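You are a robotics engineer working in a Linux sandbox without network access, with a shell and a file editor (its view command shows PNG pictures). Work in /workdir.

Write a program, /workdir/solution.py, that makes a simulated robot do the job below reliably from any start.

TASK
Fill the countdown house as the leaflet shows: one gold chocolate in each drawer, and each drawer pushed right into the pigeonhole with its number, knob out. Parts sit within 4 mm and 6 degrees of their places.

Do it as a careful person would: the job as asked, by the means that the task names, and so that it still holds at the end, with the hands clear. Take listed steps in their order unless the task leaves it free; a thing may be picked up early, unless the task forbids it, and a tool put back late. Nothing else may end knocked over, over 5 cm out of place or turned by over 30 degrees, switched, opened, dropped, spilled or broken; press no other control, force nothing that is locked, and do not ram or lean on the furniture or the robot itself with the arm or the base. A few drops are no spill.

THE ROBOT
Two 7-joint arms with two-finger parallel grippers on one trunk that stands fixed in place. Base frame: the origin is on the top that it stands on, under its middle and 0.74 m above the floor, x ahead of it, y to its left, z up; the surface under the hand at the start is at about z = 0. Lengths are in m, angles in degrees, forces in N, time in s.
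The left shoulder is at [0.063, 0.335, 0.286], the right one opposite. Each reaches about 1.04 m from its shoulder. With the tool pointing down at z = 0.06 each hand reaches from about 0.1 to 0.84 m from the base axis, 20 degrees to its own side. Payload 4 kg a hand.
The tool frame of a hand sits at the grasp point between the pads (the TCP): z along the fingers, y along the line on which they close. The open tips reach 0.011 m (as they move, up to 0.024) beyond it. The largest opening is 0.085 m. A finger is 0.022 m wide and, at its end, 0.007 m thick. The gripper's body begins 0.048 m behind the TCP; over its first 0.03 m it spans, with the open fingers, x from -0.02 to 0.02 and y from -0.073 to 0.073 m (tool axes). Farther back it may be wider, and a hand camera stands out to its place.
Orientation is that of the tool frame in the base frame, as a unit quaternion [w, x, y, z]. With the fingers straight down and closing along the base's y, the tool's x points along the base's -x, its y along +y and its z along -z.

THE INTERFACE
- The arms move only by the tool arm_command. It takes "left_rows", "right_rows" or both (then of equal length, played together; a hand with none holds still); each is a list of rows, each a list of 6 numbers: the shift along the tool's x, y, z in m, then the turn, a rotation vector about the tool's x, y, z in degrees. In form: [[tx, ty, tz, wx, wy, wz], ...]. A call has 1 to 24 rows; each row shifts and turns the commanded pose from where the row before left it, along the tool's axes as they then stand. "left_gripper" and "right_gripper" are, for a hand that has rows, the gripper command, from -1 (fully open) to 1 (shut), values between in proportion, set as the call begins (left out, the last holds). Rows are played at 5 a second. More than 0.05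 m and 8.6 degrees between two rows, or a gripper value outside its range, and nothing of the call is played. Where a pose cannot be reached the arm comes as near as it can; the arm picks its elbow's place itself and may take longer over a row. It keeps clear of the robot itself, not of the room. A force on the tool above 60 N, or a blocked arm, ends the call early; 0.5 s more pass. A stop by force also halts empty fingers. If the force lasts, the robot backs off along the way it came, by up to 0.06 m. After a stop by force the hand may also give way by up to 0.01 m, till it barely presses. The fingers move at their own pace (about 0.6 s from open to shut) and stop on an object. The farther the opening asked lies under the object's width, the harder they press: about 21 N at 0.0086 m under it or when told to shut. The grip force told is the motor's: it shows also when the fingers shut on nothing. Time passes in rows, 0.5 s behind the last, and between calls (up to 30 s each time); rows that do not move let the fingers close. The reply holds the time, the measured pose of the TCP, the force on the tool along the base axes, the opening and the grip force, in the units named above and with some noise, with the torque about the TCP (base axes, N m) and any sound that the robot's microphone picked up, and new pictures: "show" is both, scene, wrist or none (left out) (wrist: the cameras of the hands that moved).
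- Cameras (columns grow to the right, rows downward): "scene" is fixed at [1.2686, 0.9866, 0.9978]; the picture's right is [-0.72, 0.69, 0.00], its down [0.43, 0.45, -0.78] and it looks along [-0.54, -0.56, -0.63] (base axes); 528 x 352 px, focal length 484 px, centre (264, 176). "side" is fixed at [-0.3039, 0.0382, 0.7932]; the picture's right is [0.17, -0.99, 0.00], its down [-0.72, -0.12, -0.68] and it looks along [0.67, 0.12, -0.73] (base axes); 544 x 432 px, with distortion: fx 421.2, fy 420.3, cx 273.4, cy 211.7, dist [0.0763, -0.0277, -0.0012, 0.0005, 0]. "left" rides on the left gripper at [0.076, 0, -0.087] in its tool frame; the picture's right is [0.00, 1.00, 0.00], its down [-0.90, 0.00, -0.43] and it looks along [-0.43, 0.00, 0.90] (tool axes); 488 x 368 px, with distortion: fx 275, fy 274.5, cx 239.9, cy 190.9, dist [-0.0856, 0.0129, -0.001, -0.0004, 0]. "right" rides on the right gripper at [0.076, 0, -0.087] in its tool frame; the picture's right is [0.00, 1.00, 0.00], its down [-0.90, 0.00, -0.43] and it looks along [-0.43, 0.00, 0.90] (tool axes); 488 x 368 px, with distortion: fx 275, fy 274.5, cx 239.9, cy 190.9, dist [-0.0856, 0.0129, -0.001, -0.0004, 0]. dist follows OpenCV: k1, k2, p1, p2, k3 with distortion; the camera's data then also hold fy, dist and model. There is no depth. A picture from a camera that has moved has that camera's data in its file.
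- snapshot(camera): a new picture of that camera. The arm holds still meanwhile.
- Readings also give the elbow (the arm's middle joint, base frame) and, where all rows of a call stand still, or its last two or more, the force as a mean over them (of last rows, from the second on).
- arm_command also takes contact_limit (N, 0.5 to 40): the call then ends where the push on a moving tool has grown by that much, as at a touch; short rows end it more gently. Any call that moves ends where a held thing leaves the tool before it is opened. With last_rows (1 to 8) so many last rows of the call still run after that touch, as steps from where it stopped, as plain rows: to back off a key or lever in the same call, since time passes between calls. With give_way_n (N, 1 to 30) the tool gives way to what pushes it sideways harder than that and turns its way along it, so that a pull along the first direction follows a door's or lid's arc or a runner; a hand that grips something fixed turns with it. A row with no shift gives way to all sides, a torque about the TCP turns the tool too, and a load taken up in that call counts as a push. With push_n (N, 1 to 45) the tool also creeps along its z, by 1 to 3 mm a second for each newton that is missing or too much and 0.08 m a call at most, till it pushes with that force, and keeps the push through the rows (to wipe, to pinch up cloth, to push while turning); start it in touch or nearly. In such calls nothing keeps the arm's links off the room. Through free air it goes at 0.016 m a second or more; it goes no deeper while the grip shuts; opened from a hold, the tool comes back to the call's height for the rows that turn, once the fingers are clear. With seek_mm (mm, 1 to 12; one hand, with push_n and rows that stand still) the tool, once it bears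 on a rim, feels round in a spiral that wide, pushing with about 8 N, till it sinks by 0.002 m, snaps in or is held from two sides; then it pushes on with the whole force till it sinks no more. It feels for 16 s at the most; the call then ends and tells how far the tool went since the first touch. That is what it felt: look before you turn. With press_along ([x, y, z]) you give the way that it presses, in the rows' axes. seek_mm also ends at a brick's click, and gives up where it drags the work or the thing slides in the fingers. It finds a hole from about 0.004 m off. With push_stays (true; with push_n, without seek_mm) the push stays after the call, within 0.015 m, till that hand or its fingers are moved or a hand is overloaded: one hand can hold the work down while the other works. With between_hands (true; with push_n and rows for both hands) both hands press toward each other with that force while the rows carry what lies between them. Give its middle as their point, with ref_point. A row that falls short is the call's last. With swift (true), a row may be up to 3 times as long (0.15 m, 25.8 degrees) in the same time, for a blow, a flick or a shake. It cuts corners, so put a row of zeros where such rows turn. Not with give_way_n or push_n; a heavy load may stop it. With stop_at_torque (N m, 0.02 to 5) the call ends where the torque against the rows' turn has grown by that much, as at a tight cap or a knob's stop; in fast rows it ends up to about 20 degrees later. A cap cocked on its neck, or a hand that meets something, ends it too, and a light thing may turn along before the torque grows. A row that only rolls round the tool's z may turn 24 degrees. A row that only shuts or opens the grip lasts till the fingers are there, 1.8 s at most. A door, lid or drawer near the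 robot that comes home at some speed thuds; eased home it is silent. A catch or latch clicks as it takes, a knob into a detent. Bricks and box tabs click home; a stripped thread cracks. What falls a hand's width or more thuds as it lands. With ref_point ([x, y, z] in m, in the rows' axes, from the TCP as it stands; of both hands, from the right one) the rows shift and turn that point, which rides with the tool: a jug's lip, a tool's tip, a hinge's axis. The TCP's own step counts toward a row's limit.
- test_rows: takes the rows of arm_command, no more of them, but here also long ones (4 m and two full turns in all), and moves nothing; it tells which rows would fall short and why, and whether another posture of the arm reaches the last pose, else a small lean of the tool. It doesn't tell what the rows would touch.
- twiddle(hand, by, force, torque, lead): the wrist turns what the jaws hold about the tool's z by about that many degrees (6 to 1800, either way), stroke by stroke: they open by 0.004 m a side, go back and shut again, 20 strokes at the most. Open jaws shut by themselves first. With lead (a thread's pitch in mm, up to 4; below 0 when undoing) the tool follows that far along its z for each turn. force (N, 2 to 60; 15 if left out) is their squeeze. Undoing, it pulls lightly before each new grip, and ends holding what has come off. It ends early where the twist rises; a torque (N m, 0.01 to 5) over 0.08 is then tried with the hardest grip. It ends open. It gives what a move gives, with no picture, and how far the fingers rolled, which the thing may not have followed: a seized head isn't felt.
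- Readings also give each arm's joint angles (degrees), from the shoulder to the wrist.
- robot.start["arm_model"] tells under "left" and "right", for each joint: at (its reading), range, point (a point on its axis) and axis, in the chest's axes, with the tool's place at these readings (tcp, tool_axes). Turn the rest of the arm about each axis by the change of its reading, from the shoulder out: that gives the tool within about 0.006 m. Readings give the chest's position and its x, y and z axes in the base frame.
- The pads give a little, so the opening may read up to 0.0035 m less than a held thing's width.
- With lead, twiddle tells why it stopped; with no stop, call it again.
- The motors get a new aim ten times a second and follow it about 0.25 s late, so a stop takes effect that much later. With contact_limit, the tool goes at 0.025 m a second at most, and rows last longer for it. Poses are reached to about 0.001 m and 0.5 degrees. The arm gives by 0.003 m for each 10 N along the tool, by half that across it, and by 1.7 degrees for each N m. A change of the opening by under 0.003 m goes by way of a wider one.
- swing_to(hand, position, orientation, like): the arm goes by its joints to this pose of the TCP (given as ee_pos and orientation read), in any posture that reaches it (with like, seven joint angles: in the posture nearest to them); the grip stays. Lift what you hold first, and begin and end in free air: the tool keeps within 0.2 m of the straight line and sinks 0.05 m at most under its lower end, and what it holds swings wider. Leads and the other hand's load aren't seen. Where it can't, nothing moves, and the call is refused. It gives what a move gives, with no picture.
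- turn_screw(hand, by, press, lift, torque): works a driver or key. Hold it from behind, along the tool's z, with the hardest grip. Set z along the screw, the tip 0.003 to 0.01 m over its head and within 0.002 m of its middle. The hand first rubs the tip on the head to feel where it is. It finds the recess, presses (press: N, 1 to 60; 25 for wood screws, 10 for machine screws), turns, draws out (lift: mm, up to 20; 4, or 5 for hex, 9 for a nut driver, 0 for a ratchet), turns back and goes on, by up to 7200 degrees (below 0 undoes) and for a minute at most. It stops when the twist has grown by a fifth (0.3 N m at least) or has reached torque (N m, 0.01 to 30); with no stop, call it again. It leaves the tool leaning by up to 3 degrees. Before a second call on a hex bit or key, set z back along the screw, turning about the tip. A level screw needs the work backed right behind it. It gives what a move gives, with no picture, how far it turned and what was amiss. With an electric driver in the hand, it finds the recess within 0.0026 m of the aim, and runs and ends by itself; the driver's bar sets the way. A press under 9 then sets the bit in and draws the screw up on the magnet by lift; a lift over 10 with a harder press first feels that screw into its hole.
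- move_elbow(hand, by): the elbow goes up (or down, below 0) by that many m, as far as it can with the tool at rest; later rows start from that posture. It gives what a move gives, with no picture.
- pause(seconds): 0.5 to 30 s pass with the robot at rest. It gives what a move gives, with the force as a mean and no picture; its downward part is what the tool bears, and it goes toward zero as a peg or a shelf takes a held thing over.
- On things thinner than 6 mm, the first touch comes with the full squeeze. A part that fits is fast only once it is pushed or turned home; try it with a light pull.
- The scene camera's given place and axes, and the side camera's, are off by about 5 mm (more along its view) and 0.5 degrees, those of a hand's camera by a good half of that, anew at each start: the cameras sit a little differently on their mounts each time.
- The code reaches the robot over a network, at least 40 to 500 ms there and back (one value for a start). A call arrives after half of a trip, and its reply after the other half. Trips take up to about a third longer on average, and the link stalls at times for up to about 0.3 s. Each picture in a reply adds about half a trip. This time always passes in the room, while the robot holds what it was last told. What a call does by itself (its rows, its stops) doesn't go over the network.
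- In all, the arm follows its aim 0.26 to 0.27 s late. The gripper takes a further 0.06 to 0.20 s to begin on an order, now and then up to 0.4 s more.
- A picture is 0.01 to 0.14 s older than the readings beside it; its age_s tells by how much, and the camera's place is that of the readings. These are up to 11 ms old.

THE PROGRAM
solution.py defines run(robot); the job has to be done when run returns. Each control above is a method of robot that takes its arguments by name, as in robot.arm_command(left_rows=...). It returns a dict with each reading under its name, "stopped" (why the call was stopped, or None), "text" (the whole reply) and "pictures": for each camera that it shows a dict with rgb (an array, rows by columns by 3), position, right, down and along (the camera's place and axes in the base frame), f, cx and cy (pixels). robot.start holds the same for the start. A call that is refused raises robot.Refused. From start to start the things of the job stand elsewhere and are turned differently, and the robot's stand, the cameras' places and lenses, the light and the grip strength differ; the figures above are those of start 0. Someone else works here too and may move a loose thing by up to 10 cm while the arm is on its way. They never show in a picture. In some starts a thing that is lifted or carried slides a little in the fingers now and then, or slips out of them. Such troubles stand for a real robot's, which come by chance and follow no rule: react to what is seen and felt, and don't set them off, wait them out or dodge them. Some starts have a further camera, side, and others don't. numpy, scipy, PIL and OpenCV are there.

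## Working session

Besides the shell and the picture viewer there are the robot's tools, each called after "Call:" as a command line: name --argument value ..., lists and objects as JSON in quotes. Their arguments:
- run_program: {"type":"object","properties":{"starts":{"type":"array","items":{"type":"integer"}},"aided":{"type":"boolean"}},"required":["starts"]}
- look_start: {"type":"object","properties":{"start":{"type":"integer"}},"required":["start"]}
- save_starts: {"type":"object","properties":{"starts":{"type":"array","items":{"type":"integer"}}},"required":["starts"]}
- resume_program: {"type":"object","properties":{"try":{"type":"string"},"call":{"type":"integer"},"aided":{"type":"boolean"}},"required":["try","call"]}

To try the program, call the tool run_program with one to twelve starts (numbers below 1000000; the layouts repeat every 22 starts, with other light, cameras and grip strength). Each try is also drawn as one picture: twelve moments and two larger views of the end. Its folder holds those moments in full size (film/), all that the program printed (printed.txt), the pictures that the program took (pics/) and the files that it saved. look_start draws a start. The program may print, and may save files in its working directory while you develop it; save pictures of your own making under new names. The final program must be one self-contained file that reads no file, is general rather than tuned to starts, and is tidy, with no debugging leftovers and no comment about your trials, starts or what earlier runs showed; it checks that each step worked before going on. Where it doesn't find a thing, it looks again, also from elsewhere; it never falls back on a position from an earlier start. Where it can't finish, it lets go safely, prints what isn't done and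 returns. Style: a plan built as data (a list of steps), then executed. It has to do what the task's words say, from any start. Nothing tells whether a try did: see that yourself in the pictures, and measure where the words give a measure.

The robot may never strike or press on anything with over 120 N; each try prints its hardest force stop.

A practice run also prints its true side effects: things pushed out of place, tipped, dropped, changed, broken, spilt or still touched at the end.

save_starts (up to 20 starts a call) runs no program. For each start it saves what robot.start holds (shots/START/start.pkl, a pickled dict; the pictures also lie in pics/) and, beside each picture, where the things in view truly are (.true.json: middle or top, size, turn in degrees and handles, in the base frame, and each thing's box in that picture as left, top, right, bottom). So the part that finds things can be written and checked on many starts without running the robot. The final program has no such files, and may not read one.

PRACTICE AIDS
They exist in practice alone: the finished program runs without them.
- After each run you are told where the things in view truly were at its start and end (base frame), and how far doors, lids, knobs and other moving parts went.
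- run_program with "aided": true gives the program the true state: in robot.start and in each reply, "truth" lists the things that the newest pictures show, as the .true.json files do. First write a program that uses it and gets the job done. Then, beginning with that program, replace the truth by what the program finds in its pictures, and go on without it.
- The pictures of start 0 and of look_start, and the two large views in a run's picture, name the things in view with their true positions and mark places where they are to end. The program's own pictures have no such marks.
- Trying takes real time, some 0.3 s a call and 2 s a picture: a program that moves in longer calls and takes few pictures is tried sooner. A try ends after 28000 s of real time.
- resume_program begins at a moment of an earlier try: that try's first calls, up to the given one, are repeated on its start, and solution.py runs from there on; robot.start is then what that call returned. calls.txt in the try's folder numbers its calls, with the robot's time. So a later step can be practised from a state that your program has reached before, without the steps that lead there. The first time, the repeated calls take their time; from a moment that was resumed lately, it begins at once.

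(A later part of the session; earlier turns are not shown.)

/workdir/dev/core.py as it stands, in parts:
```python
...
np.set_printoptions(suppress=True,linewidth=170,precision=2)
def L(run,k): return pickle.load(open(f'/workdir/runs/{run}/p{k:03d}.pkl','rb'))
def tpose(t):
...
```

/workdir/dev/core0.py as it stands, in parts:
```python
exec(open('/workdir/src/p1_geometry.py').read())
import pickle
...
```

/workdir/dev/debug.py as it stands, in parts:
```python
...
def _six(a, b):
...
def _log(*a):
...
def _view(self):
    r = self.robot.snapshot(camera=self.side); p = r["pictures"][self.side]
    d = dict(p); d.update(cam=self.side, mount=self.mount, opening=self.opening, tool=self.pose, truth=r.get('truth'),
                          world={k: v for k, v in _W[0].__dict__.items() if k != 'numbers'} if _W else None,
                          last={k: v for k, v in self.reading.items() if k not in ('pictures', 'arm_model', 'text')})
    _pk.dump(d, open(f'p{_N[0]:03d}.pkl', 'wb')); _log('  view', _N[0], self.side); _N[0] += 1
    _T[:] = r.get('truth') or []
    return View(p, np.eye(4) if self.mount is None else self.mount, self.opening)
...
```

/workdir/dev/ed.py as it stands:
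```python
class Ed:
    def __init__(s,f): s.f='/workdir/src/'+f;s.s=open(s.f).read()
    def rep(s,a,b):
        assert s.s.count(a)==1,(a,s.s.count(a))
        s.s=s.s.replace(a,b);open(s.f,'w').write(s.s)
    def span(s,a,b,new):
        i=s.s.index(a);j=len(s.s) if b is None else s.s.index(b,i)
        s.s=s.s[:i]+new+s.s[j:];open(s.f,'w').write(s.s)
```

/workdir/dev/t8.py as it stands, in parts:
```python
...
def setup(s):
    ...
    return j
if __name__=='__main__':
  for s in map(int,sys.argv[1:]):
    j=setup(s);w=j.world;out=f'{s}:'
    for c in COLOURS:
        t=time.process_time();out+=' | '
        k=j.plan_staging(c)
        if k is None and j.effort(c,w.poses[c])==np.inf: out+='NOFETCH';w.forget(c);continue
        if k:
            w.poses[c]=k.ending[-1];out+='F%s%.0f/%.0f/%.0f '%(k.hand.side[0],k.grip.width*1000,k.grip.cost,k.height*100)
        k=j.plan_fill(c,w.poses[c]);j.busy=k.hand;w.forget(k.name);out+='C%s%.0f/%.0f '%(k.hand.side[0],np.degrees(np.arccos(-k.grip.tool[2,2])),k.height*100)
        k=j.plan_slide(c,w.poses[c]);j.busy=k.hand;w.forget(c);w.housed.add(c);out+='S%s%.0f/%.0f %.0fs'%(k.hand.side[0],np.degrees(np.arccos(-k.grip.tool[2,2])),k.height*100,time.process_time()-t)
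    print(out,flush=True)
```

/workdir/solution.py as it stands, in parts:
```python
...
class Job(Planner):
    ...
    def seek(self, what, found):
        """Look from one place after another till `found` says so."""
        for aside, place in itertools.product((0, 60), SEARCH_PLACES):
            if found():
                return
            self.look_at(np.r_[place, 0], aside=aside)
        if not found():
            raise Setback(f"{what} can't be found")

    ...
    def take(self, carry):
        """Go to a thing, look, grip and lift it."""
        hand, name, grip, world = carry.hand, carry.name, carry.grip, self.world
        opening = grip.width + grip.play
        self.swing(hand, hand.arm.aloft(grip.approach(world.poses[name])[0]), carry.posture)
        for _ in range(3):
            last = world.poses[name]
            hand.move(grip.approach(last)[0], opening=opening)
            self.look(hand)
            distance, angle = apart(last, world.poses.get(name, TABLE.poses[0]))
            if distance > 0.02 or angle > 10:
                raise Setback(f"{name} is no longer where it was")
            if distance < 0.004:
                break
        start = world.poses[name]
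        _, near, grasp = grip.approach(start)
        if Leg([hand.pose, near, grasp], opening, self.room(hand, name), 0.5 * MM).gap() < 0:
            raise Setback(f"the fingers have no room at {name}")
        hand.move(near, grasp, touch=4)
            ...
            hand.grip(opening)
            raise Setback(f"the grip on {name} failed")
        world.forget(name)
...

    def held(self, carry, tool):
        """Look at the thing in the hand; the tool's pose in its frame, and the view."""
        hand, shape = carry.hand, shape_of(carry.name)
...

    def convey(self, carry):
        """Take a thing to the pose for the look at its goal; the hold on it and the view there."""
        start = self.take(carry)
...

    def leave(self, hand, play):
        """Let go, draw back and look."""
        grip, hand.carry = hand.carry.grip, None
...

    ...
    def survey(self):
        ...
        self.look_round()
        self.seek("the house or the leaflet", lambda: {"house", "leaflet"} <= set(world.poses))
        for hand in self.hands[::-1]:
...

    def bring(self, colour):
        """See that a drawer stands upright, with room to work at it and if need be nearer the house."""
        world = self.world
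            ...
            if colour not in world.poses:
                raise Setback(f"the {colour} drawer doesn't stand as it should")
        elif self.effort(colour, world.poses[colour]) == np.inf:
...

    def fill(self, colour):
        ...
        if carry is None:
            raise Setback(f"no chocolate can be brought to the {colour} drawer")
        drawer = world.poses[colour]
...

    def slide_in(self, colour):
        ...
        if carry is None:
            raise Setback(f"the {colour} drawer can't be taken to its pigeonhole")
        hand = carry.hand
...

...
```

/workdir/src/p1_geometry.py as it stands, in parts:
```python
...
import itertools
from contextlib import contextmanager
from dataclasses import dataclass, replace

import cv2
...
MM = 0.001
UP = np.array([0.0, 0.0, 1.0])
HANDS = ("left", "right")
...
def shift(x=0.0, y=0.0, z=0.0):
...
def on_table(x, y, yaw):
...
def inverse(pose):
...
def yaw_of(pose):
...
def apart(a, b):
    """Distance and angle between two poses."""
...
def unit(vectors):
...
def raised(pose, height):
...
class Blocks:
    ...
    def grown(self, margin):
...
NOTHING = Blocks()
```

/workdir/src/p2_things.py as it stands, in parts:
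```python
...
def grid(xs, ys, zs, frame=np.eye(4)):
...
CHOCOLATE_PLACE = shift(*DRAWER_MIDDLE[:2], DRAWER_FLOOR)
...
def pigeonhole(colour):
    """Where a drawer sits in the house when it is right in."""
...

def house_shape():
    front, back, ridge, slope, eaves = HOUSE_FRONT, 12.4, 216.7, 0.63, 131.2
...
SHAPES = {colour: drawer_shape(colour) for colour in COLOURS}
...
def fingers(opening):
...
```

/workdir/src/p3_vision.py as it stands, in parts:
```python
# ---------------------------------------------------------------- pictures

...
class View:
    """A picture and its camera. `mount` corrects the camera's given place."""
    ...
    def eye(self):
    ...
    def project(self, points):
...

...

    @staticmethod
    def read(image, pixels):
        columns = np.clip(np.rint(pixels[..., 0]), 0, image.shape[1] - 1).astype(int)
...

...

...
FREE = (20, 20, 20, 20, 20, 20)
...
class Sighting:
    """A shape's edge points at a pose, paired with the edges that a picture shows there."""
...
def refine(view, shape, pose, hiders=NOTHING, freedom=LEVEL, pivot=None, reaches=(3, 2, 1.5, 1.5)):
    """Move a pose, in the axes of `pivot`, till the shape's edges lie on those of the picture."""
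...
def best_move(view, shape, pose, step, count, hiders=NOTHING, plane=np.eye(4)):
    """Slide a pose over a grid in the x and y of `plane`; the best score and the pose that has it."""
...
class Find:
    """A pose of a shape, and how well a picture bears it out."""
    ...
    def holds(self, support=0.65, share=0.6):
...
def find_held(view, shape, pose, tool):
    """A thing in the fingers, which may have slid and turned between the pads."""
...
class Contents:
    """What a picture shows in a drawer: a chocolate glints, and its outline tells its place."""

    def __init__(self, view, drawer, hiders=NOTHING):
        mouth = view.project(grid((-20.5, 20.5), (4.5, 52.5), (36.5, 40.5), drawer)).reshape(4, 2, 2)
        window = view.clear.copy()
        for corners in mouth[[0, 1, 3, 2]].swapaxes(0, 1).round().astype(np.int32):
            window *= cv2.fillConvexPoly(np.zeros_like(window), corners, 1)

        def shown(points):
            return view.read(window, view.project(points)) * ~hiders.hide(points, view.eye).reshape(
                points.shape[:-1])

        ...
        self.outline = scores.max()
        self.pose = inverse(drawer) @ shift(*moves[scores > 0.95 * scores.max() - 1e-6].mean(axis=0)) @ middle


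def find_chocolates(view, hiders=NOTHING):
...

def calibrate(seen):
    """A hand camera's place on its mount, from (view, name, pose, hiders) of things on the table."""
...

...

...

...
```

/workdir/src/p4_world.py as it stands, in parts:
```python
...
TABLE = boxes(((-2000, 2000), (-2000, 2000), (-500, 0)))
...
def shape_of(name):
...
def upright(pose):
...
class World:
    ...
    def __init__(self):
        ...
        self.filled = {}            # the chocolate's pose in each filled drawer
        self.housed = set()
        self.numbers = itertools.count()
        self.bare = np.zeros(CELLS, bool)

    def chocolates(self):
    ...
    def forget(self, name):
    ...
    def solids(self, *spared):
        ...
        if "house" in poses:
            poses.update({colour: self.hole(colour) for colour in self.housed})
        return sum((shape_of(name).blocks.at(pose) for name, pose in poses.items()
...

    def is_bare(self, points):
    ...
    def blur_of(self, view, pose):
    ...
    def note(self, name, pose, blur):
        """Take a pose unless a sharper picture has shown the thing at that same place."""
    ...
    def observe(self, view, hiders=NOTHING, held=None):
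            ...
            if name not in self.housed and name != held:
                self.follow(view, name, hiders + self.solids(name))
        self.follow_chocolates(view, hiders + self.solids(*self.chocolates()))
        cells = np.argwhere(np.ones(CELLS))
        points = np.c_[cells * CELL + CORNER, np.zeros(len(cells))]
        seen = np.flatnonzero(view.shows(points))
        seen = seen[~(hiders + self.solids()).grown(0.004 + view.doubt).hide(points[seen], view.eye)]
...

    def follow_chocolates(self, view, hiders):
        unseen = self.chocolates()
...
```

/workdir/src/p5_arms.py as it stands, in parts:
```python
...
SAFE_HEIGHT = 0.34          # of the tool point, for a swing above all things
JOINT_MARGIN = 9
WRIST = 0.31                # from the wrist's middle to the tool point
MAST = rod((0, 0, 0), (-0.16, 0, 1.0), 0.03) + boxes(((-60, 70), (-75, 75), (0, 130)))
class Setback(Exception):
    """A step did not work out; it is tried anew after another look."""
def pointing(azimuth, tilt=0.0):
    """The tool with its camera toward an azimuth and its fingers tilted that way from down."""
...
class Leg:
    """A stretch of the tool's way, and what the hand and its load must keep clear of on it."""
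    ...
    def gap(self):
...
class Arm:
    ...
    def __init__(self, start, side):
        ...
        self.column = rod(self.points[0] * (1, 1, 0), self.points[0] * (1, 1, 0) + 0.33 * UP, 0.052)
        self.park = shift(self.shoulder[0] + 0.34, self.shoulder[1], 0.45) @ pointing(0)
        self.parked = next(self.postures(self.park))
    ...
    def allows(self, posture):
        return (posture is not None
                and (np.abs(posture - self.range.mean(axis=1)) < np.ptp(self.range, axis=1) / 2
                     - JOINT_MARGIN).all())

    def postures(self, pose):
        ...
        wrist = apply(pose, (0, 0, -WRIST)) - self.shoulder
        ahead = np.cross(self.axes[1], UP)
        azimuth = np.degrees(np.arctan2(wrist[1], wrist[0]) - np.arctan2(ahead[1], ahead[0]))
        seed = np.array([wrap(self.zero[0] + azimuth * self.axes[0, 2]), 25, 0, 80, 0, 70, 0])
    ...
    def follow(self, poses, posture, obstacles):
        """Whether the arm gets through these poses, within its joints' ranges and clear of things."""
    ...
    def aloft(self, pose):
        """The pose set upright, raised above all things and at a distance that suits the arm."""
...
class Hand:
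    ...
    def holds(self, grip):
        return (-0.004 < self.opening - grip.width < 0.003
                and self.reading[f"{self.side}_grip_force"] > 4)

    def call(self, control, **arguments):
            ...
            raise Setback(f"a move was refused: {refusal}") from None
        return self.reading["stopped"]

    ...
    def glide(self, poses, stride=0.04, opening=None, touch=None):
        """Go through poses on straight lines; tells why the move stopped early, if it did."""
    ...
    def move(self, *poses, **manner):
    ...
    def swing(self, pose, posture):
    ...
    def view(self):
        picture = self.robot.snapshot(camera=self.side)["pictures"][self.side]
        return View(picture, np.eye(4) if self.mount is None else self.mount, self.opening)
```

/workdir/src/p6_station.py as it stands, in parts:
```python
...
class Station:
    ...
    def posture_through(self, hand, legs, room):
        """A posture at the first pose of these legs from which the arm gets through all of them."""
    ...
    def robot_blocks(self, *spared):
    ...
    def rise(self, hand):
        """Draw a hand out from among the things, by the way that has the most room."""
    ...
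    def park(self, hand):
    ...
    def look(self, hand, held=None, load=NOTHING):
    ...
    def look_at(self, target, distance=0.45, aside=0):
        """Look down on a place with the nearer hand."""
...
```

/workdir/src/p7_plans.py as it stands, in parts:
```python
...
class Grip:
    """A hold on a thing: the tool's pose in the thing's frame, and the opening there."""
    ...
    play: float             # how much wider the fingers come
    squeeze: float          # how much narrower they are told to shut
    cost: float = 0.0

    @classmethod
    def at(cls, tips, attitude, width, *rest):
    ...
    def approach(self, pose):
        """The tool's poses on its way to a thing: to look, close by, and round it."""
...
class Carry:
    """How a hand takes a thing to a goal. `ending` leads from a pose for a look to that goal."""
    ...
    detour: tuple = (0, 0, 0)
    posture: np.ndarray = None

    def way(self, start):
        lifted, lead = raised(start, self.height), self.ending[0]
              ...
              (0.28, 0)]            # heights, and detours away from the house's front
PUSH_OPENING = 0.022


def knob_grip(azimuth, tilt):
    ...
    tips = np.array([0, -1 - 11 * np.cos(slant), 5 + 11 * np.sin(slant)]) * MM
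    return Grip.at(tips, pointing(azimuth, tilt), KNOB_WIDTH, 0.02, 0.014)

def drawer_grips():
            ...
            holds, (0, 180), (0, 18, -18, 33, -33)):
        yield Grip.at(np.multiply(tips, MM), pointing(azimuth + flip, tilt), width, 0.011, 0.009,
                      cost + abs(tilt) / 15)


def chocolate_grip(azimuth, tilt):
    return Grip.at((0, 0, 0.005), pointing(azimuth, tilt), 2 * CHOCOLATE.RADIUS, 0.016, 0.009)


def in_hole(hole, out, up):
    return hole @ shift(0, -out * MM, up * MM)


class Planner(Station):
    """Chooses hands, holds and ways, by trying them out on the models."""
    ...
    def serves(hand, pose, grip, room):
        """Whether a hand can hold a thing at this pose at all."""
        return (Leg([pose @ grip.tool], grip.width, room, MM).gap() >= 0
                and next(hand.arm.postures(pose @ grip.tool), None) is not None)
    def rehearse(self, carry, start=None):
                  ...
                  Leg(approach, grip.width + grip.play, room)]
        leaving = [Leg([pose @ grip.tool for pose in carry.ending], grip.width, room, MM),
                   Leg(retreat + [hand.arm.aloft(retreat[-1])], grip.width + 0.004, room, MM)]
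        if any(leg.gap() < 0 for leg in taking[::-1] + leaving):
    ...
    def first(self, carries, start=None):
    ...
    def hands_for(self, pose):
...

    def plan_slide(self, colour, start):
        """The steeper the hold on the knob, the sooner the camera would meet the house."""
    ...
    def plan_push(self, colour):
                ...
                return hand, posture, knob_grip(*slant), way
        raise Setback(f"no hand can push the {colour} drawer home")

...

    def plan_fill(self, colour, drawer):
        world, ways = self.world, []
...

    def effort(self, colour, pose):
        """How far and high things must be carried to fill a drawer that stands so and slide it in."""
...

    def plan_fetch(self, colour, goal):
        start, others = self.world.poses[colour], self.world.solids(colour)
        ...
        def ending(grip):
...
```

```bash
cd /workdir/dev; export OMP_NUM_THREADS=1; python - <<'E'
from ed import Ed
e=Ed('p3_vision.py')
e.span('        mouth = view.project(grid((-20.5','        def shown(points)','''        window = view.clear.copy()
        for height in (35, 41):
            mouth = view.project(grid((-20.5, 20.5), (4.5, 52.5), (height,), drawer))[[0, 1, 3, 2]]
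            window *= cv2.fillConvexPoly(np.zeros_like(window), mouth.round().astype(np.int32), 1)

''')
E
python t15.py
```

```text
1 g1.02 s0.49 sh0.93 p0.00 v0.00 1209 yellow 009_start1/p037.pkl [ 1.5 -1. ] [ 1.71 -0.57]
1 g1.06 s0.49 sh1.00 p0.00 v0.00 1293 orange 012_start7/p008.pkl [ 1.5 -0. ] [ 0.96 -0.51]
1 g1.07 s0.39 sh1.00 p0.00 v0.00 1247 yellow 009_start1/p036.pkl [ 1.67 -0.33] [ 1.71 -0.57]
1 g1.13 s0.33 sh1.00 p0.00 v0.00 1331 red 009_start1/p015.pkl [1.  0.5] [0.99 0.38]
1 g1.18 s0.42 sh1.00 p0.00 v0.00 1225 orange 009_start1/p027.pkl [4.33 9.33] [3.04 9.99]
1 g1.19 s0.44 sh1.00 p0.00 v0.00 1244 red 009_start1/p014.pkl [4.   0.75] [0.99 0.38]
1 g1.19 s0.48 sh0.66 p0.00 v0.00 1188 orange 012_start7/p011.pkl [ 3.25 -2.  ] [ 0.96 -0.51]
1 g1.21 s0.44 sh1.00 p0.00 v0.00 1231 green 009_start1/p048.pkl [3. 8.] [1.84 8.4 ]
1 g1.23 s0.46 sh1.00 p0.00 v0.00 1305 orange 012_start2/p008.pkl [1. 5.] [0.22 1.63]
1 g1.26 s0.35 sh1.00 p0.00 v0.00 1847 orange 012_start2/p007.pkl [1.33 5.33] [0.22 1.63]
1 g1.27 s0.48 sh1.00 p0.00 v0.00 1196 red 008_start1/p014.pkl [ 8.5 -0.5] [ 7.42 -0.82]
1 g1.29 s0.38 sh0.96 p0.00 v0.00 1831 orange 012_start7/p007.pkl [ 2.33 -0.33] [ 0.96 -0.51]
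1 g1.31 s0.30 sh0.93 p0.00 v0.00 1199 orange 009_start1/p028.pkl [ 3. 10.] [3.04 9.99]
1 g1.32 s0.30 sh0.43 p0.00 v0.00 1967 yellow 012_start9/p001.pkl [2.67 0.67] [-2.06  0.26]
1 g1.34 s0.41 sh0.91 p0.00 v0.00 1199 green 009_start1/p049.pkl [1.57 6.43] [1.84 8.4 ]
1 g1.36 s0.46 sh0.43 p0.00 v0.00 1973 yellow 012_start2/p001.pkl [ 4. -1.] [0.24 0.22]
1 g1.39 s0.31 sh0.40 p0.00 v0.00 1962 yellow 012_start9/p000.pkl [ 5.5 -1. ] [-2.92 -0.26]
1 g1.42 s0.44 sh0.44 p0.00 v0.00 1973 yellow 012_start2/p000.pkl [ 4.  -1.5] [0.24 0.22]
1 g1.42 s0.43 sh0.41 p0.00 v0.00 2001 yellow 012_start7/p001.pkl [ 3. -0.] [0.06 0.22]
1 g1.47 s0.33 sh0.44 p0.00 v0.00 1990 teal 012_start2/p004.pkl [ 5.  -0.5] [-0.51 -0.47]
1 g1.48 s0.40 sh0.42 p0.00 v0.00 2002 yellow 012_start7/p000.pkl [3.  0.5] [0.06 0.22]
1 g1.52 s0.44 sh0.44 p0.00 v0.00 2016 teal 012_start7/p004.pkl [4. 0.] [0.86 0.86]
1 g1.54 s0.33 sh0.42 p0.00 v0.00 1998 teal 012_start2/p003.pkl [5. 1.] [ 0.4  -0.06]
1 g1.55 s0.50 sh0.59 p0.00 v0.00 1881 blue 012_start7/p010.pkl [ 2. -1.] [ 0.07 -0.4 ]
1 g1.56 s0.43 sh0.44 p0.00 v0.00 2013 teal 012_start7/p003.pkl [4.33 0.67] [0.69 0.88]
1 g1.64 s0.43 sh0.59 p0.00 v0.00 1899 blue 012_start2/p010.pkl [ 2.5 -0. ] [-0.81 -0.49]
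1 g1.72 s0.44 sh0.51 p0.00 v0.00 1851 purple 012_start7/p012.pkl [ 3.75 -1.  ] [-0.44 -0.53]
1 g1.80 s0.38 sh0.60 p0.00 v0.00 1875 blue 012_start9/p010.pkl [ 9. -1.] [2.7  0.09]
1 g1.81 s0.37 sh0.83 p0.00 v0.00 1862 purple 012_start7/p013.pkl [ 1.   -6.67] [-0.44 -0.53]
124 0.0043354034423828125
0 g1.11 s0.18 sh0.98 p0.00 v0.00 1837 orange 012_start9/p007.pkl [ -4. -13.] 
0 g1.10 s0.13 sh0.80 p0.00 v0.00 1837 orange 012_start9/p006.pkl [-1.  -6.5] 
0 g0.95 s0.22 sh0.51 p0.00 v0.00 1135 purple 012_start9/p008.pkl [ -1.67 -13.  ] 
0 g0.83 s0.07 sh1.00 p0.00 v0.00 1292 orange 012_start9/p008.pkl [-7. -8.] 
0 g0.58 s0.30 sh0.45 p0.00 v0.00 1842 yellow 008_start1/p015.pkl [-3.5 -3. ] 
0 g0.57 s0.13 sh1.00 p0.00 v0.00 1638 red 008_start1/p013.pkl [ -6. -13.] 
0 g0.57 s0.28 sh0.46 p0.00 v0.00 1801 yellow 008_start1/p017.pkl [-7. -3.] 
0 g0.55 s0.19 sh1.00 p0.00 v0.00 1730 purple 012_start2/p011.pkl [ 4.  -8.5] 
0 g0.51 s0.39 sh0.62 p0.00 v0.00  531 blue 008_start1/p005.pkl [ 6.8 -9.7] 
0 g0.09 s0.34 sh0.84 p0.00 v0.00 1414 yellow 009_start1/p013.pkl [-1.33 -8.67] 
0 g0.11 s0.34 sh0.84 p0.00 v0.00  719 blue 009_start1/p002.pkl [ -1.86 -11.29] 
0 g0.21 s0.34 sh0.86 p0.00 v0.00 2083 teal 008_start1/p016.pkl [-1.  5.] 
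0 g0.18 s0.34 sh0.86 p0.00 v0.00  719 blue 008_start1/p002.pkl [ -2. -11.] 
0 g0.29 s0.33 sh0.44 p0.00 v0.00 1972 teal 012_start9/p004.pkl [-9.8  1.8] 
0 g0.15 s0.33 sh0.87 p0.00 v0.00  656 blue 008_start1/p000.pkl [ -1.5 -12.5] 
0 g0.12 s0.33 sh0.83 p0.00 v0.00  720 blue 008_start1/p006.pkl [ -1.67 -11.33] 
```

```bash
cd /workdir/dev; export OMP_NUM_THREADS=1; python - <<'E'
from ed import Ed
e=Ed('p2_things.py')
e.rep('''def house_shape():''','''def in_hole(hole, out, up=0.0):
    """A drawer that stands so many millimetres out of a pigeonhole and above its floor."""
    return hole @ shift(0, -out * MM, up * MM)


def house_shape():''')
e=Ed('p3_vision.py')
e.rep('''        self.pose = inverse(drawer) @ shift(*moves[scores > 0.95 * scores.max() - 1e-6].mean(axis=0)) @ middle

''','''        self.pose = inverse(drawer) @ shift(*moves[scores >= 0.95 * scores.max()].mean(axis=0)) @ middle
        self.full = self.share > 0.6 and self.glint > 0.7 and self.outline > 0.26
        self.empty = self.share > 0.9 and self.glint < 0.5

''')
e.rep('''def calibrate(seen):''','''def find_protrusion(view, colour, house, hiders=NOTHING):
    """By how many millimetres a drawer stands out of its pigeonhole; None if it isn't seen there."""
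    hole, hiders = house @ pigeonhole(colour), hiders + SHAPES["house"].blocks.at(house)
    finds = {out: Find(view, SHAPES[colour], in_hole(hole, out), hiders) for out in range(-1, 42)}
    out = max(finds, key=lambda out: finds[out].merit)
    return out if finds[out].holds(0.6, 0.1) else None


def calibrate(seen):''')
e=Ed('p4_world.py')
e.rep("        self.housed = set()\n","        self.housed = {}            # how many millimetres each drawer in the house stands out\n")
e.rep("poses.update({colour: self.hole(colour) for colour in self.housed})","poses.update({colour: in_hole(self.hole(colour), out) for colour, out in self.housed.items()})")
e.rep('''                self.follow(view, name, hiders + self.solids(name))
''','''                self.follow(view, name, hiders + self.solids(name))
        for colour in COLOURS:
            if colour in self.poses and upright(self.poses[colour]):
                self.follow_contents(view, colour, hiders + self.solids(colour))
''')
e.rep('''    def follow_chocolates(self''','''    def follow_contents(self, view, colour, hiders):
        pose = self.poses[colour]
        if self.blur_of(view, pose) < 1.3 * MM and Find(view, SHAPES[colour], pose, hiders).holds():
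            contents = Contents(view, pose, hiders)
            if contents.full and (contents.share > 0.95 or colour not in self.filled):
                self.filled[colour] = contents.pose
            elif contents.empty:
                self.filled.pop(colour, None)

    def follow_chocolates(self''')
e=Ed('p5_arms.py')
e.rep("JOINT_MARGIN = 9\n","JOINT_MARGINS = 9, 5        # what is kept clear of the joints' limits, as a rule and at need\n")
e.rep("        self.park = shift(self.shoulder[0] + 0.34","""        self.span = np.linalg.norm(np.diff(self.points[[1, 3, 5]], axis=0), axis=1)
        self.margin = JOINT_MARGINS[0]
        self.park = shift(self.shoulder[0] + 0.34""")
e.rep("""        return (posture is not None
                and (np.abs(posture - self.range.mean(axis=1)) < np.ptp(self.range, axis=1) / 2
                     - JOINT_MARGIN).all())""","""        return posture is not None and ((self.range[:, 0] + self.margin < posture).all()
                                        and (posture < self.range[:, 1] - self.margin).all())""")
e.rep("""        ahead = np.cross(self.axes[1], UP)
""","""        bend = (wrist @ wrist - self.span @ self.span) / (2 * self.span.prod())
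        if not np.cos(np.radians(self.range[3, 1] - self.margin)) < bend < 1:
            return
        ahead = np.cross(self.axes[1], UP)
""")
e.rep("""_grip_force"] > 4)""","""_grip_force"] > 2)""")
e.rep("""        picture = self.robot.snapshot(camera=self.side)["pictures"][self.side]
        return View(picture, np.eye(4) if self.mount is None else self.mount, self.opening)""","""        self.call(self.robot.snapshot, camera=self.side)
        return View(self.reading["pictures"][self.side],
                    np.eye(4) if self.mount is None else self.mount, self.opening)""")
e.rep("        return self.reading[\"stopped\"]","        return self.reading.get(\"stopped\")")
e=Ed('p7_plans.py')
e.rep("""    squeeze: float          # how much narrower they are told to shut
""","""    squeeze: float          # how much narrower they are told to shut
    slack: float            # how much wider they draw back
""")
e.rep("""    posture: np.ndarray = None
""","""    posture: np.ndarray = None
    start: np.ndarray = None
""")
e.rep("PUSH_OPENING = 0.022\n","""# Holds on the knob for sliding a drawer in: the camera's side, the tilt, and how many millimetres
# the drawer still stands out where the hand would meet the house.
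SLIDES = [(90, 55, 0), (90, 47, 0), (90, 41, 12), (90, 35, 20)]
STRAINED_SLIDES = [(270, -25, 10), (270, -20, 20), (270, -17, 26)]
PUSHES = [(90, 55), (90, 47), (270, -30), (270, -40), (90, 62), (270, -25), (270, -21)]
PUSH_OPENING = 0.022
""")
e.rep("KNOB_WIDTH, 0.02, 0.014)","KNOB_WIDTH, 0.02, 0.014, 0.008)")
e.rep("""width, 0.011, 0.009,
                      cost""","""width, 0.011, 0.009,
                      0.008, cost""")
e.span('def chocolate_grip','class Planner','''def chocolate_grip(azimuth, tilt):
    """A light hold: a firm one would crack the chocolate."""
    tips = (0, 0, (3 + 11 * np.sin(np.radians(abs(tilt)))) * MM)
    return Grip.at(tips, pointing(azimuth, tilt), 0.0227, 0.017, 0.0032, 0.0)


''')
e.rep('''    @staticmethod
    def serves''','''    strained = False

    def planned(self, plan, trouble):
        """What `plan` gives with the plain holds and ample joint margins, or else with any."""
        for self.strained, margin in zip((False, True), JOINT_MARGINS):
            for hand in self.hands:
                hand.arm.margin = margin
            if (result := plan()) is not None:
                return result
        raise Setback(trouble)

    @staticmethod
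    def serves''')
e.rep("grip.width + 0.004, room, MM)]","grip.width + grip.slack, room, 0)]")
e.rep("carry.ending], grip.width, room, MM),","carry.ending], grip.width, room, 0),")
e.rep("return (Leg([pose @ grip.tool], grip.width, room, MM).gap() >= 0","return (Leg([pose @ grip.tool], grip.width, room, 0.5 * MM).gap() >= 0")
e.span('    def plan_slide','    def plan_fill','''    def slides(self, colour):
        hole = self.world.hole(colour)
        return [Carry(hand, colour, knob_grip(azimuth, tilt),
                      [in_hole(hole, 68, 3.5), in_hole(hole, out, 1.5)])
                for azimuth, tilt, out in SLIDES + self.strained * STRAINED_SLIDES
                for hand in self.hands_for(hole)]

    def plan_push(self, colour):
        """A hand, its posture, grip and way for pushing a drawer with open fingers round the knob."""
        hole = self.world.hole(colour)
        out = self.world.housed[colour] + 10
        for slant, hand in itertools.product(
                PUSHES, sorted(self.hands, key=lambda hand: hand is not self.busy)):
            grip, room = knob_grip(*slant), self.room(hand, colour)
            way = [in_hole(hole, *place) @ grip.tool for place in ((out + 30, 30), (out + 10, 0), (0, 0))]
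            leg = Leg([hand.arm.aloft(way[0])] + way, PUSH_OPENING, room, -MM)
            if leg.gap() >= 0 and (posture := self.posture_through(hand, [leg], room)) is not None:
                return hand, posture, grip, way
        return None

    @staticmethod
    def release(drawer, grip):
        """The way that takes a held chocolate as deep into a drawer as the fingers can open."""
        place = shift(*(drawer @ CHOCOLATE_PLACE)[:3, 3])
        walls = SHAPES["red"].blocks.at(drawer)
        height = next(height for height in np.arange(0.012, 0.06, MM) if fingers(grip.width).at(
            raised(place, height) @ grip.tool).gap(walls) > 0.8 * MM)
        back = -unit((place @ grip.tool)[:3, 0] * (1, 1, 0)) * 0.055
        above = raised(place, 0.05)
        return [shift(*back) @ above, above, raised(place, height)]

''')
e.span('    def effort','    def plan_fetch','''    def effort(self, colour, pose, slides):
        """How far and high things must be carried to fill a drawer that stands so and slide it in."""
        slide = upright(pose) and self.first(slides, pose)
        fill = slide and (slide if colour in self.world.filled else self.plan_fill(colour, pose))
        if not fill:
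            return np.inf
        return apart(pose, self.world.hole(colour))[0] + 3 * (slide.height + fill.height)

    def spots(self, colour):
        """Bare places in front of the house, the handiest for a drawer first."""
        house, hole = self.world.poses["house"], pigeonhole(colour)
        spots = itertools.product(np.arange(-0.3, 0.31, 0.03), np.arange(-0.17, -0.38, -0.02),
                                  (0, 35, -35, 70, -70))
        others = self.world.solids(colour)
        for spot in sorted(spots, key=lambda spot: np.hypot(spot[0] - hole[0, 3], spot[1] + 0.2)
                           + abs(spot[2]) * MM):
            pose = house @ on_table(*spot)
            if (self.world.is_bare(grid(range(-35, 36, 10), range(-35, 76, 10), (0,), pose))
                    and SHAPES[colour].blocks.at(pose).gap(others) > 0.025):
                yield pose

    def plan_staging(self, colour):
        """A carry that takes a drawer to where the rest takes less effort; False if it may stay."""
        start = self.world.poses[colour]
        slides = [carry for carry in self.slides(colour) if all(
            self.serves(carry.hand, pose, carry.grip, self.room(carry.hand, colour))
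            for pose in carry.ending)]
        effort = self.effort(colour, start, slides)
        if effort < 0.42:
            return False
        hole = self.world.hole(colour)
        goals = (pose for pose in self.spots(colour) if apart(pose, hole)[0] < effort - 0.27
                 and self.effort(colour, pose, slides) < effort - 0.15)
        goal = None
        for goal in itertools.islice(goals, 4):
            if carry := self.plan_fetch(colour, goal):
                return carry
        if effort < np.inf:
            return False
        return None if goal is None else self.plan_hop(colour, goal)

    def plan_hop(self, colour, goal):
        """A carry that takes a drawer part of the way to a goal, for a new hold there."""
        start = self.world.poses[colour]
        nearer = [pose for pose in self.spots(colour) if apart(pose, goal)[0] < apart(start, goal)[0] - 0.1]
        nearer.sort(key=lambda pose: np.dot(apart(pose, start), (1, 0.002)))
        return next(filter(None, (self.plan_fetch(colour, pose) for pose in nearer[:24:3])), None)

''')
E
cat > ../src/p8_job.py <<'E'
# ---------------------------------------------------------------- the steps

SEARCH_PLACES = [(0.35, 0.0), (0.6, -0.25), (0.6, 0.2), (0.2, 0.2), (0.35, -0.4), (0.4, 0.4)]
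FLUSH = 2                   # millimetres that a drawer may stand out


class Handling(Planner):
    """Finding things, taking them up and letting them go."""

    def look_round(self):
        for camera in self.robot.start["pictures"]:
            if camera not in HANDS:
                self.world.observe(View(self.robot.snapshot(camera=camera)["pictures"][camera]),
                                   self.robot_blocks())

    def seek(self, what, found):
        """Look from one place after another till `found` says so."""
        for aside, place in itertools.product((0, 60), SEARCH_PLACES):
            if found():
                return
            self.look_at(np.r_[place, 0], aside=aside)
        if not found():
            raise Setback(f"{what} can't be found")

    def locate(self, name):
        poses, blur = self.world.poses, self.world.blur
        if name in poses and blur[name] > 3 * MM:
            self.look_at(poses[name][:3, 3])
        self.seek(name, lambda: name in poses)

    def sight_house(self, view):
        """The house as a close picture shows it."""
        world, shape = self.world, SHAPES["house"]
        known, hiders = world.poses.get("house"), view.hiders + world.solids("house")
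        if known is not None:
            find = max((Find(view, shape, refine(view, shape, pose, hiders, FREE), hiders)
                        for pose in (known, best_move(view, shape, known, 0.002, 4, hiders)[1])),
                       key=lambda find: find.merit)
            _log('house', _six(known, find.pose), find.support, find.share, find.paint)
            if find.support > 0.7:
                if apart(known, find.pose)[0] > 2.5 * MM:
                    world.poses["house"] = on_table(*find.pose[:2, 3], yaw_of(find.pose))
                return find.pose
            world.blur["house"] = np.inf
        raise Setback("the house is no longer where it was")

    def take(self, carry):
        """Go to a thing, look, grip and lift it."""
        hand, name, grip, world = carry.hand, carry.name, carry.grip, self.world
        opening = grip.width + grip.play
        self.swing(hand, hand.arm.aloft(grip.approach(world.poses[name])[0]), carry.posture)
        for _ in range(3):
            last = world.poses[name]
            hand.move(grip.approach(last)[0], opening=opening)
            self.look(hand)
            distance, angle = apart(last, world.poses.get(name, TABLE.poses[0]))
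            if distance > 0.02 or angle > 10:
                raise Setback(f"{name} is no longer where it was")
            if distance < 0.004:
                break
        carry.start = world.poses[name]
        _, near, grasp = grip.approach(carry.start)
        if Leg([hand.pose, near, grasp], opening, self.room(hand, name), 0.5 * MM).gap() < 0:
            raise Setback(f"the fingers have no room at {name}")
        hand.move(near, grasp, touch=4)
        hand.grip(grip.width - grip.squeeze)
        if not hand.holds(grip):
            hand.grip(opening)
            raise Setback(f"the grip on {name} failed")
        world.forget(name)
        hand.carry, hand.trail = carry, []
        hand.move(carry.way(carry.start)[0] @ grip.tool, stride=0.02)

    def held(self, carry, tool):
        """Look at the thing in the hand; the tool's pose in its frame, and the view."""
        hand, shape = carry.hand, shape_of(carry.name)
        view = self.look(hand, carry.name, shape.blocks.at(hand.pose @ inverse(tool)).grown(0.004))
        expected = hand.pose @ inverse(tool)
        find = find_held(view, shape, expected, hand.pose)
        _log('held', _six(expected, find.pose), find.support, find.share, find.paint)
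        if not hand.holds(carry.grip):
            raise Setback(f"{carry.name} has left the fingers")
        if Sighting(view, shape, expected, 1.5).share < 0.25:
            return tool, view
        distance, angle = apart(find.pose @ carry.grip.tool, hand.pose)
        if not find.holds(0.6, 0.2) or distance > 7 * MM or angle > 8:
            raise Setback(f"{carry.name} has slid in the fingers")
        return inverse(find.pose) @ hand.pose, view

    def convey(self, carry):
        """Take a thing to the pose for the look at its goal; the hold on it and the view there."""
        self.take(carry)
        carry.hand.move(*[pose @ carry.grip.tool for pose in carry.way(carry.start)[1:]], stride=0.025)
        return self.held(carry, carry.grip.tool)

    def need_room(self, carry, tool, poses, load=NOTHING):
        """Make sure that the hand, holding the thing as it now does, gets through these poses."""
        way = [pose @ tool for pose in poses]
        if Leg(way, carry.grip.width, self.room(carry.hand), -1.5 * MM, load).gap() < 0:
            raise Setback(f"there is no room to set {carry.name} down")

    def leave(self, hand):
        """Let go, draw back and look."""
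        grip, hand.carry = hand.carry.grip, None
        hand.grip(grip.width + max(grip.slack, 0.008))
        hand.move(*grip.approach(hand.pose @ inverse(grip.tool))[1::-1], stride=0.02)
        return self.look(hand)

    def put_back(self, hand):
        """Take a held thing back along the way that it came."""
        carry, (grasp, *way) = hand.carry, hand.trail
        hand.glide([pose for pose in way[::-1] if apart(pose, grasp)[0] > 0.015], 0.025)
        hand.glide([grasp], 0.004, touch=2)
        if hand.holds(carry.grip):
            self.world.note(carry.name, carry.start, 2 * MM)
            self.leave(hand)

    def recover(self):
        """Put back what a hand still holds, draw the hands clear and see how things stand."""
        for hand in self.hands:
            if hand.carry and hand.holds(hand.carry.grip):
                self.put_back(hand)
            lost, hand.carry, place = hand.carry, None, hand.pose[:3, 3] * (1, 1, 0)
            self.rise(hand)
            if lost:
                self.world.filled.pop(lost.name, None)
                self.look_at(place, 0.33)
            elif hand is self.busy:
                self.look(hand)


class Job(Handling):
    """Each step is a method that acts and checks, or raises Setback, and one that tells if it's done."""

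    def __init__(self, robot):
        super().__init__(robot)
        self.staged, self.surveyed = {}, False

    def survey(self):
        world = self.world
        for hand in self.hands:
            self.park(hand)
        self.look_round()
        self.seek("the house or the leaflet", lambda: {"house", "leaflet"} <= set(world.poses))
        for hand in self.hands[::-1]:
            if hand.mount is None:
                self.calibrate(hand)
        self.locate("house")
        for name in COLOURS:
            if name not in world.housed:
                with suppress(Setback):
                    self.locate(name)
        self.surveyed = True

    def is_surveyed(self):
        return self.surveyed and "house" in self.world.poses and self.world.blur["house"] < np.inf

    def bring(self, colour):
        """See that a drawer stands upright, with room to work at it and if need be nearer the house."""
        world = self.world
        self.locate(colour)
        if colour not in world.filled and not world.chocolates():
            self.look_at(world.poses[colour][:3, 3], 0.28)
            self.seek("a chocolate", lambda: colour in world.filled or world.chocolates())
            return
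        carry = self.planned(lambda: self.plan_staging(colour), f"the {colour} drawer can't be fetched")
        if not carry:
            self.staged[colour] = world.poses[colour]
            return
        hand, (_, above, goal) = carry.hand, carry.ending
        tool, _ = self.convey(carry)
        self.need_room(carry, tool, carry.ending, SHAPES[colour].blocks.at(inverse(tool)).grown(0.005))
        hand.move(above @ tool, raised(goal, 0.006) @ tool, stride=0.02)
        hand.glide([raised(goal, -0.001) @ tool], 0.002, touch=2)
        world.note(colour, goal, 2 * MM)
        self.leave(hand)
        if colour not in world.poses:
            raise Setback(f"the {colour} drawer doesn't stand as it should")

    def is_handy(self, colour):
        poses = self.world.poses
        return colour in self.world.housed or (colour in poses and colour in self.staged and np.less(
            apart(poses[colour], self.staged[colour]), (0.01, 8)).all())

    def fill(self, colour):
        world, drawer = self.world, self.world.poses[colour]
        carry = self.planned(lambda: self.plan_fill(colour, drawer),
                             f"no chocolate can be brought to the {colour} drawer")
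        hand, width = carry.hand, carry.grip.width
        tool, _ = self.convey(carry)
        if not self.is_handy(colour) or colour in world.filled:
            raise Setback(f"the {colour} drawer isn't as it was")
        lead, above, low = [world.poses[colour] @ inverse(drawer) @ pose for pose in carry.ending]
        self.need_room(carry, tool, [above, low])
        hand.move(above @ tool)
        hand.move(raised(above, -0.01) @ tool)
        hand.glide([low @ tool], 0.004, touch=2)
        _log('release', _six(world.poses[colour] @ CHOCOLATE_PLACE, hand.pose @ inverse(tool)))
        if hand.holds(carry.grip) and apart(hand.pose, low @ tool)[0] > 0.008:
            raise Setback(f"the fingers met the rim of the {colour} drawer")
        hand.carry = None
        hand.grip(width + 0.004)
        hand.grip(width)
        hand.move(above @ tool, lead @ tool, stride=0.015)
        self.look(hand)
        _log('filled', world.filled.get(colour, np.eye(4))[:3, 3] * 1000)
        if colour not in world.filled:
            raise Setback(f"no chocolate is seen in the {colour} drawer")

    def is_filled(self, colour):
        return colour in self.world.filled

    def line_up(self, carry, tool, view):
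        """Bring a held drawer squarely before its pigeonhole; that hole's pose, and the hold."""
        for _ in range(3):
            hole = self.sight_house(view) @ pigeonhole(carry.name)
            _log('lined', _six(hole, carry.hand.pose @ inverse(tool)))
            self.need_room(carry, tool, carry.ending)
            distance, angle = apart(carry.hand.pose, in_hole(hole, 64, 3.5) @ tool)
            if distance < 1.2 * MM and angle < 0.6:
                break
            carry.hand.move(in_hole(hole, 64, 3.5) @ tool)
            tool, view = self.held(carry, tool)
        return hole, tool

    def slide_in(self, colour):
        world = self.world
        carry = self.planned(lambda: self.first(self.slides(colour)),
                             f"the {colour} drawer can't be taken to its pigeonhole")
        hand = carry.hand
        last = -(inverse(world.hole(colour)) @ carry.ending[-1])[1, 3] / MM
        tool, view = self.convey(carry)
        for _ in range(3):
            if colour not in world.filled:
                raise Setback(f"the {colour} drawer is empty")
            hole, tool = self.line_up(carry, tool, view)
            for out, up, stride in ((50, 3.5, 3), (30, 2.5, 5), (last + 6, 1.5, 5),
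                                    (last if last > 1 else -6, 1.5, 2)):
                if hand.glide([in_hole(hole, out, up) @ tool], stride * MM, touch=3):
                    break
            out = -(inverse(hole) @ hand.pose @ inverse(tool))[1, 3] / MM
            _log('depth', _six(hole, hand.pose @ inverse(tool)))
            if out < 29 or not hand.holds(carry.grip):
                break
            hand.move(in_hole(hole, 64, 3.5) @ tool, stride=0.01)
            tool, view = self.held(carry, tool)
        else:
            raise Setback(f"the {colour} drawer catches in its pigeonhole")
        slipped = not hand.holds(carry.grip)
        world.housed[colour] = max(out, FLUSH + 1)
        if not self.gauge(colour, self.leave(hand)) and slipped:
            del world.housed[colour], world.filled[colour]
            raise Setback(f"the {colour} drawer has left the fingers")

    def is_housed(self, colour):
        return colour in self.world.housed

    def gauge(self, colour, view):
        """Note how far a picture shows a drawer to stand out of the house, if it shows it there."""
        out = find_protrusion(view, colour, self.sight_house(view), view.hiders)
        _log('gauge', colour, out)
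        if out is not None:
            self.world.housed[colour] = out
        return out is not None

    def push_home(self, colour):
        hand, posture, grip, way = self.planned(lambda: self.plan_push(colour),
                                                f"no hand can push the {colour} drawer home")
        self.swing(hand, hand.arm.aloft(way[0]), posture)
        hand.move(way[0], opening=PUSH_OPENING)
        hole = self.sight_house(self.look(hand)) @ pigeonhole(colour)
        hand.move(hole @ inverse(self.world.hole(colour)) @ way[1])
        if not hand.glide([in_hole(hole, 6) @ grip.tool], 0.005, touch=4):
            hand.glide([in_hole(hole, -8) @ grip.tool], 0.002, touch=3)
        felt = -(inverse(hole) @ hand.pose @ inverse(grip.tool))[1, 3] / MM + 1
        _log('pushed', _six(hole, hand.pose @ inverse(grip.tool)))
        self.world.housed[colour] = max(felt, 0)
        hand.move(*way[1::-1])
        self.gauge(colour, self.look(hand))
        if not self.is_flush(colour):
            raise Setback(f"the {colour} drawer still stands out")

    def is_flush(self, colour):
        return self.world.housed.get(colour, np.inf) <= FLUSH


E
cat > ../src/p9_run.py <<'E'
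# ---------------------------------------------------------------- the plan

@dataclass(frozen=True)
class Step:
    aim: str
    act: Callable
    done: Callable
    subject: tuple = ()


DRAWER_STEPS = [("have the {} drawer at hand", Job.bring, Job.is_handy),
                ("put a chocolate into the {} drawer", Job.fill, Job.is_filled),
                ("slide the {} drawer into its pigeonhole", Job.slide_in, Job.is_housed),
                ("push the {} drawer right in", Job.push_home, Job.is_flush)]
PLAN = [Step("find the things and calibrate the cameras", Job.survey, Job.is_surveyed)]
PLAN += [Step(aim.format(colour), act, done, (colour,))
         for colour in COLOURS for aim, act, done in DRAWER_STEPS]
TRIES = 8


def run(robot):
    """Work at the first step that isn't done; a step that keeps failing ends work on its subject."""
    job, tries, given_up = Job(robot), Counter(), set()

    def open_steps():
        return [step for step in PLAN if not step.done(job, *step.subject)]

    while () not in given_up and (steps := [s for s in open_steps() if s.subject not in given_up]):
        step = steps[0]
        tries[step] += 1
        if tries[step] > TRIES:
            given_up.add(step.subject)
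            continue
        try:
            _log('STEP', step.aim)
            step.act(job, *step.subject)
        except Setback as setback:
            print(f"Setback in the step to {step.aim}: {setback}")
            _log('SETBACK', setback)
            with suppress(Setback):
                job.recover()
    for hand in job.hands:
        with suppress(Setback):
            job.park(hand)
    for step in open_steps():
        print(f"Not done: {step.aim}")
E
python - <<'E'
from ed import Ed
e=Ed('p1_geometry.py')
e.rep("from contextlib import contextmanager\nfrom dataclasses import dataclass, replace\n","from collections import Counter\nfrom contextlib import contextmanager, suppress\nfrom dataclasses import dataclass, replace\nfrom typing import Callable\n")
s=open('debug.py').read()
s=s.replace('''r = self.robot.snapshot(camera=self.side); p = r["pictures"][self.side]''','''r = self.robot.snapshot(camera=self.side); self.reading.update(r); p = r["pictures"][self.side]''')
open('debug.py','w').write(s)
s=open('t8.py').read()
s=s[:s.index("if __name__")]+'''if __name__=='__main__':
  for s in map(int,sys.argv[1:]):
    j=setup(s);w=j.world;out=f'{s}:'
    for c in COLOURS:
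      t=time.process_time();out+=' | '
      try:
        for _ in range(5):
            k=j.planned(lambda:j.plan_staging(c),'NOFETCH')
            if not k: break
            j.busy=k.hand;w.poses[c]=k.ending[-1];out+='F%s%.0f/%.0f/%.0f%s '%(k.hand.side[0],k.grip.width*1000,k.grip.cost,k.height*100,'!'*j.strained)
        k=j.planned(lambda:j.plan_fill(c,w.poses[c]),'NOFILL');j.busy=k.hand;w.forget(k.name);out+='C%s%.0f/%.0f%s '%(k.hand.side[0],np.degrees(np.arccos(-k.grip.tool[2,2])),k.height*100,'!'*j.strained)
        k=j.planned(lambda:j.first(j.slides(c)),'NOSLIDE');j.busy=k.hand;w.forget(c);w.housed[c]=max(3,-(inverse(w.hole(c))@k.ending[-1])[1,3]*1000);out+='S%s%.0f/%.0f%s '%(k.hand.side[0],np.degrees(np.arccos(-k.grip.tool[2,2])),k.height*100,'!'*j.strained)
        h,_,g,_=j.planned(lambda:j.plan_push(c),'NOPUSH');out+='P%s%.0f%s '%(h.side[0],np.degrees(np.arccos(-g.tool[2,2])),'!'*j.strained);w.housed[c]=0
      except Setback as e: out+=str(e);w.forget(c)
      out+='%.0fs'%(time.process_time()-t)
    print(out,flush=True)
'''
open('t8.py','w').write(s)
E
sed -i 's/^def L(run/_log=lambda *a:None;_six=lambda a,b:np.r_[(inverse(a)@b)[:3,3]*1000,turn_between(a,b)]\ndef L(run/' core.py
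(timeout 560 python t8.py 16 11 > o1.txt 2>&1 &) ; timeout 560 python t8.py 1 13 0; sleep 5; cat o1.txt
```

```text
1: | Fr50/1/6 Cr0/6 Sr35/2 Pl55 1s | Fr50/1/6 Cr0/2 Sr35/2 Pl55 1s | Cr0/2 Sl55/2 Pl55 0s | Fr50/0/6 Cr0/6 Sl55/2 Pl55 1s | Cr0/2 Sl55/2 Pl55 0s | Fr50/0/2 Cr0/2 Sl55/2 Pl55 1s | Fr50/0/2 Cr0/2 Sl55/2 Pl55 1s | Fr50/0/2 Cr0/2 Sl55/2 Pl55 1s
13: | Fr50/0/6 Cl0/6 Sr41/2 Pr55 15s | Fr50/0/2 Cl0/2 Sr35/2 Pr55 8s | Cl0/2 Sr47/2 Pr55 7s | Fr50/0/6 Cl0/2 Sr35/2 Pr55 11s | Fr50/0/2 Fr50/1/2 Cl14/6 Sr55/2 Pr55 55s | Fr50/0/2 Cr14/6 Sr47/2 Pr55 10s | Fr50/0/2 Cr14/6 Sr47/2 Pr55 1s | Fr50/0/2 Cr14/2 Sr35/2 Pr55 2s
0: | Fl50/0/6 Fl57/2/2 Cr0/2 Sl55/2 Pl55 54s | Fl50/0/6 Cr14/2 Sl55/2 Pl55 20s | Cr26/2 Sl35/2 Pl55 18s | Fl50/2/6! Cr0/2 Sl20/2! Pr21 3s | Fl50/0/2 Cr26/2 Sl55/2 Pl55 18s | Fl50/0/2 Cr14/2 Sl55/2 Pl55 9s | Fl50/0/2 Cr14/2 Sl55/2 Pl55 7s | Fl57/3/2! Fl50/1/2! Cr14/28 Sr17/2! Pl62! 34s
16: | Fl50/0/6 Cr14/2 Sl55/2 Pl55 18s | Fl50/0/6 Cr14/2 Sl55/2 Pl55 16s | Fl50/0/2! Cr14/2 Sl25/2! NOPUSH31s | Fl50/2/2! Cr26/2 Sr17/2! Pr25 26s | Fl50/0/2 Cr14/2 Sl55/2 Pl55 36s | Fl50/0/2 Cr14/2 Sl55/2 Pl55 12s | Fl50/0/2! Cr14/10 Sr20/2! Pl62! 31s | Fl50/2/2! Fl57/3/2! Cr14/28 Sr17/2! Pr30! 61s
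11: | Fr50/0/6 Cr0/6 Sr35/2 Pr55 1s | Fr50/0/6 Cr0/6 Sr35/2 Pr55 1s | Fr50/0/6 Cr0/6 Sr41/2 Pr55 1s | Fr50/0/6 Cr0/2 Sr35/2 Pr55 1s | Fr50/0/2 Cr0/2 Sr35/2 Pr55 1s | Fr50/0/2 Cr0/6 Sr41/2 Pr55 1s | Fr50/0/2 Cr0/2 Sr41/2 Pr55 1s | Fr50/0/2 Cr0/2 Sr41/2 Pr55 1s
```

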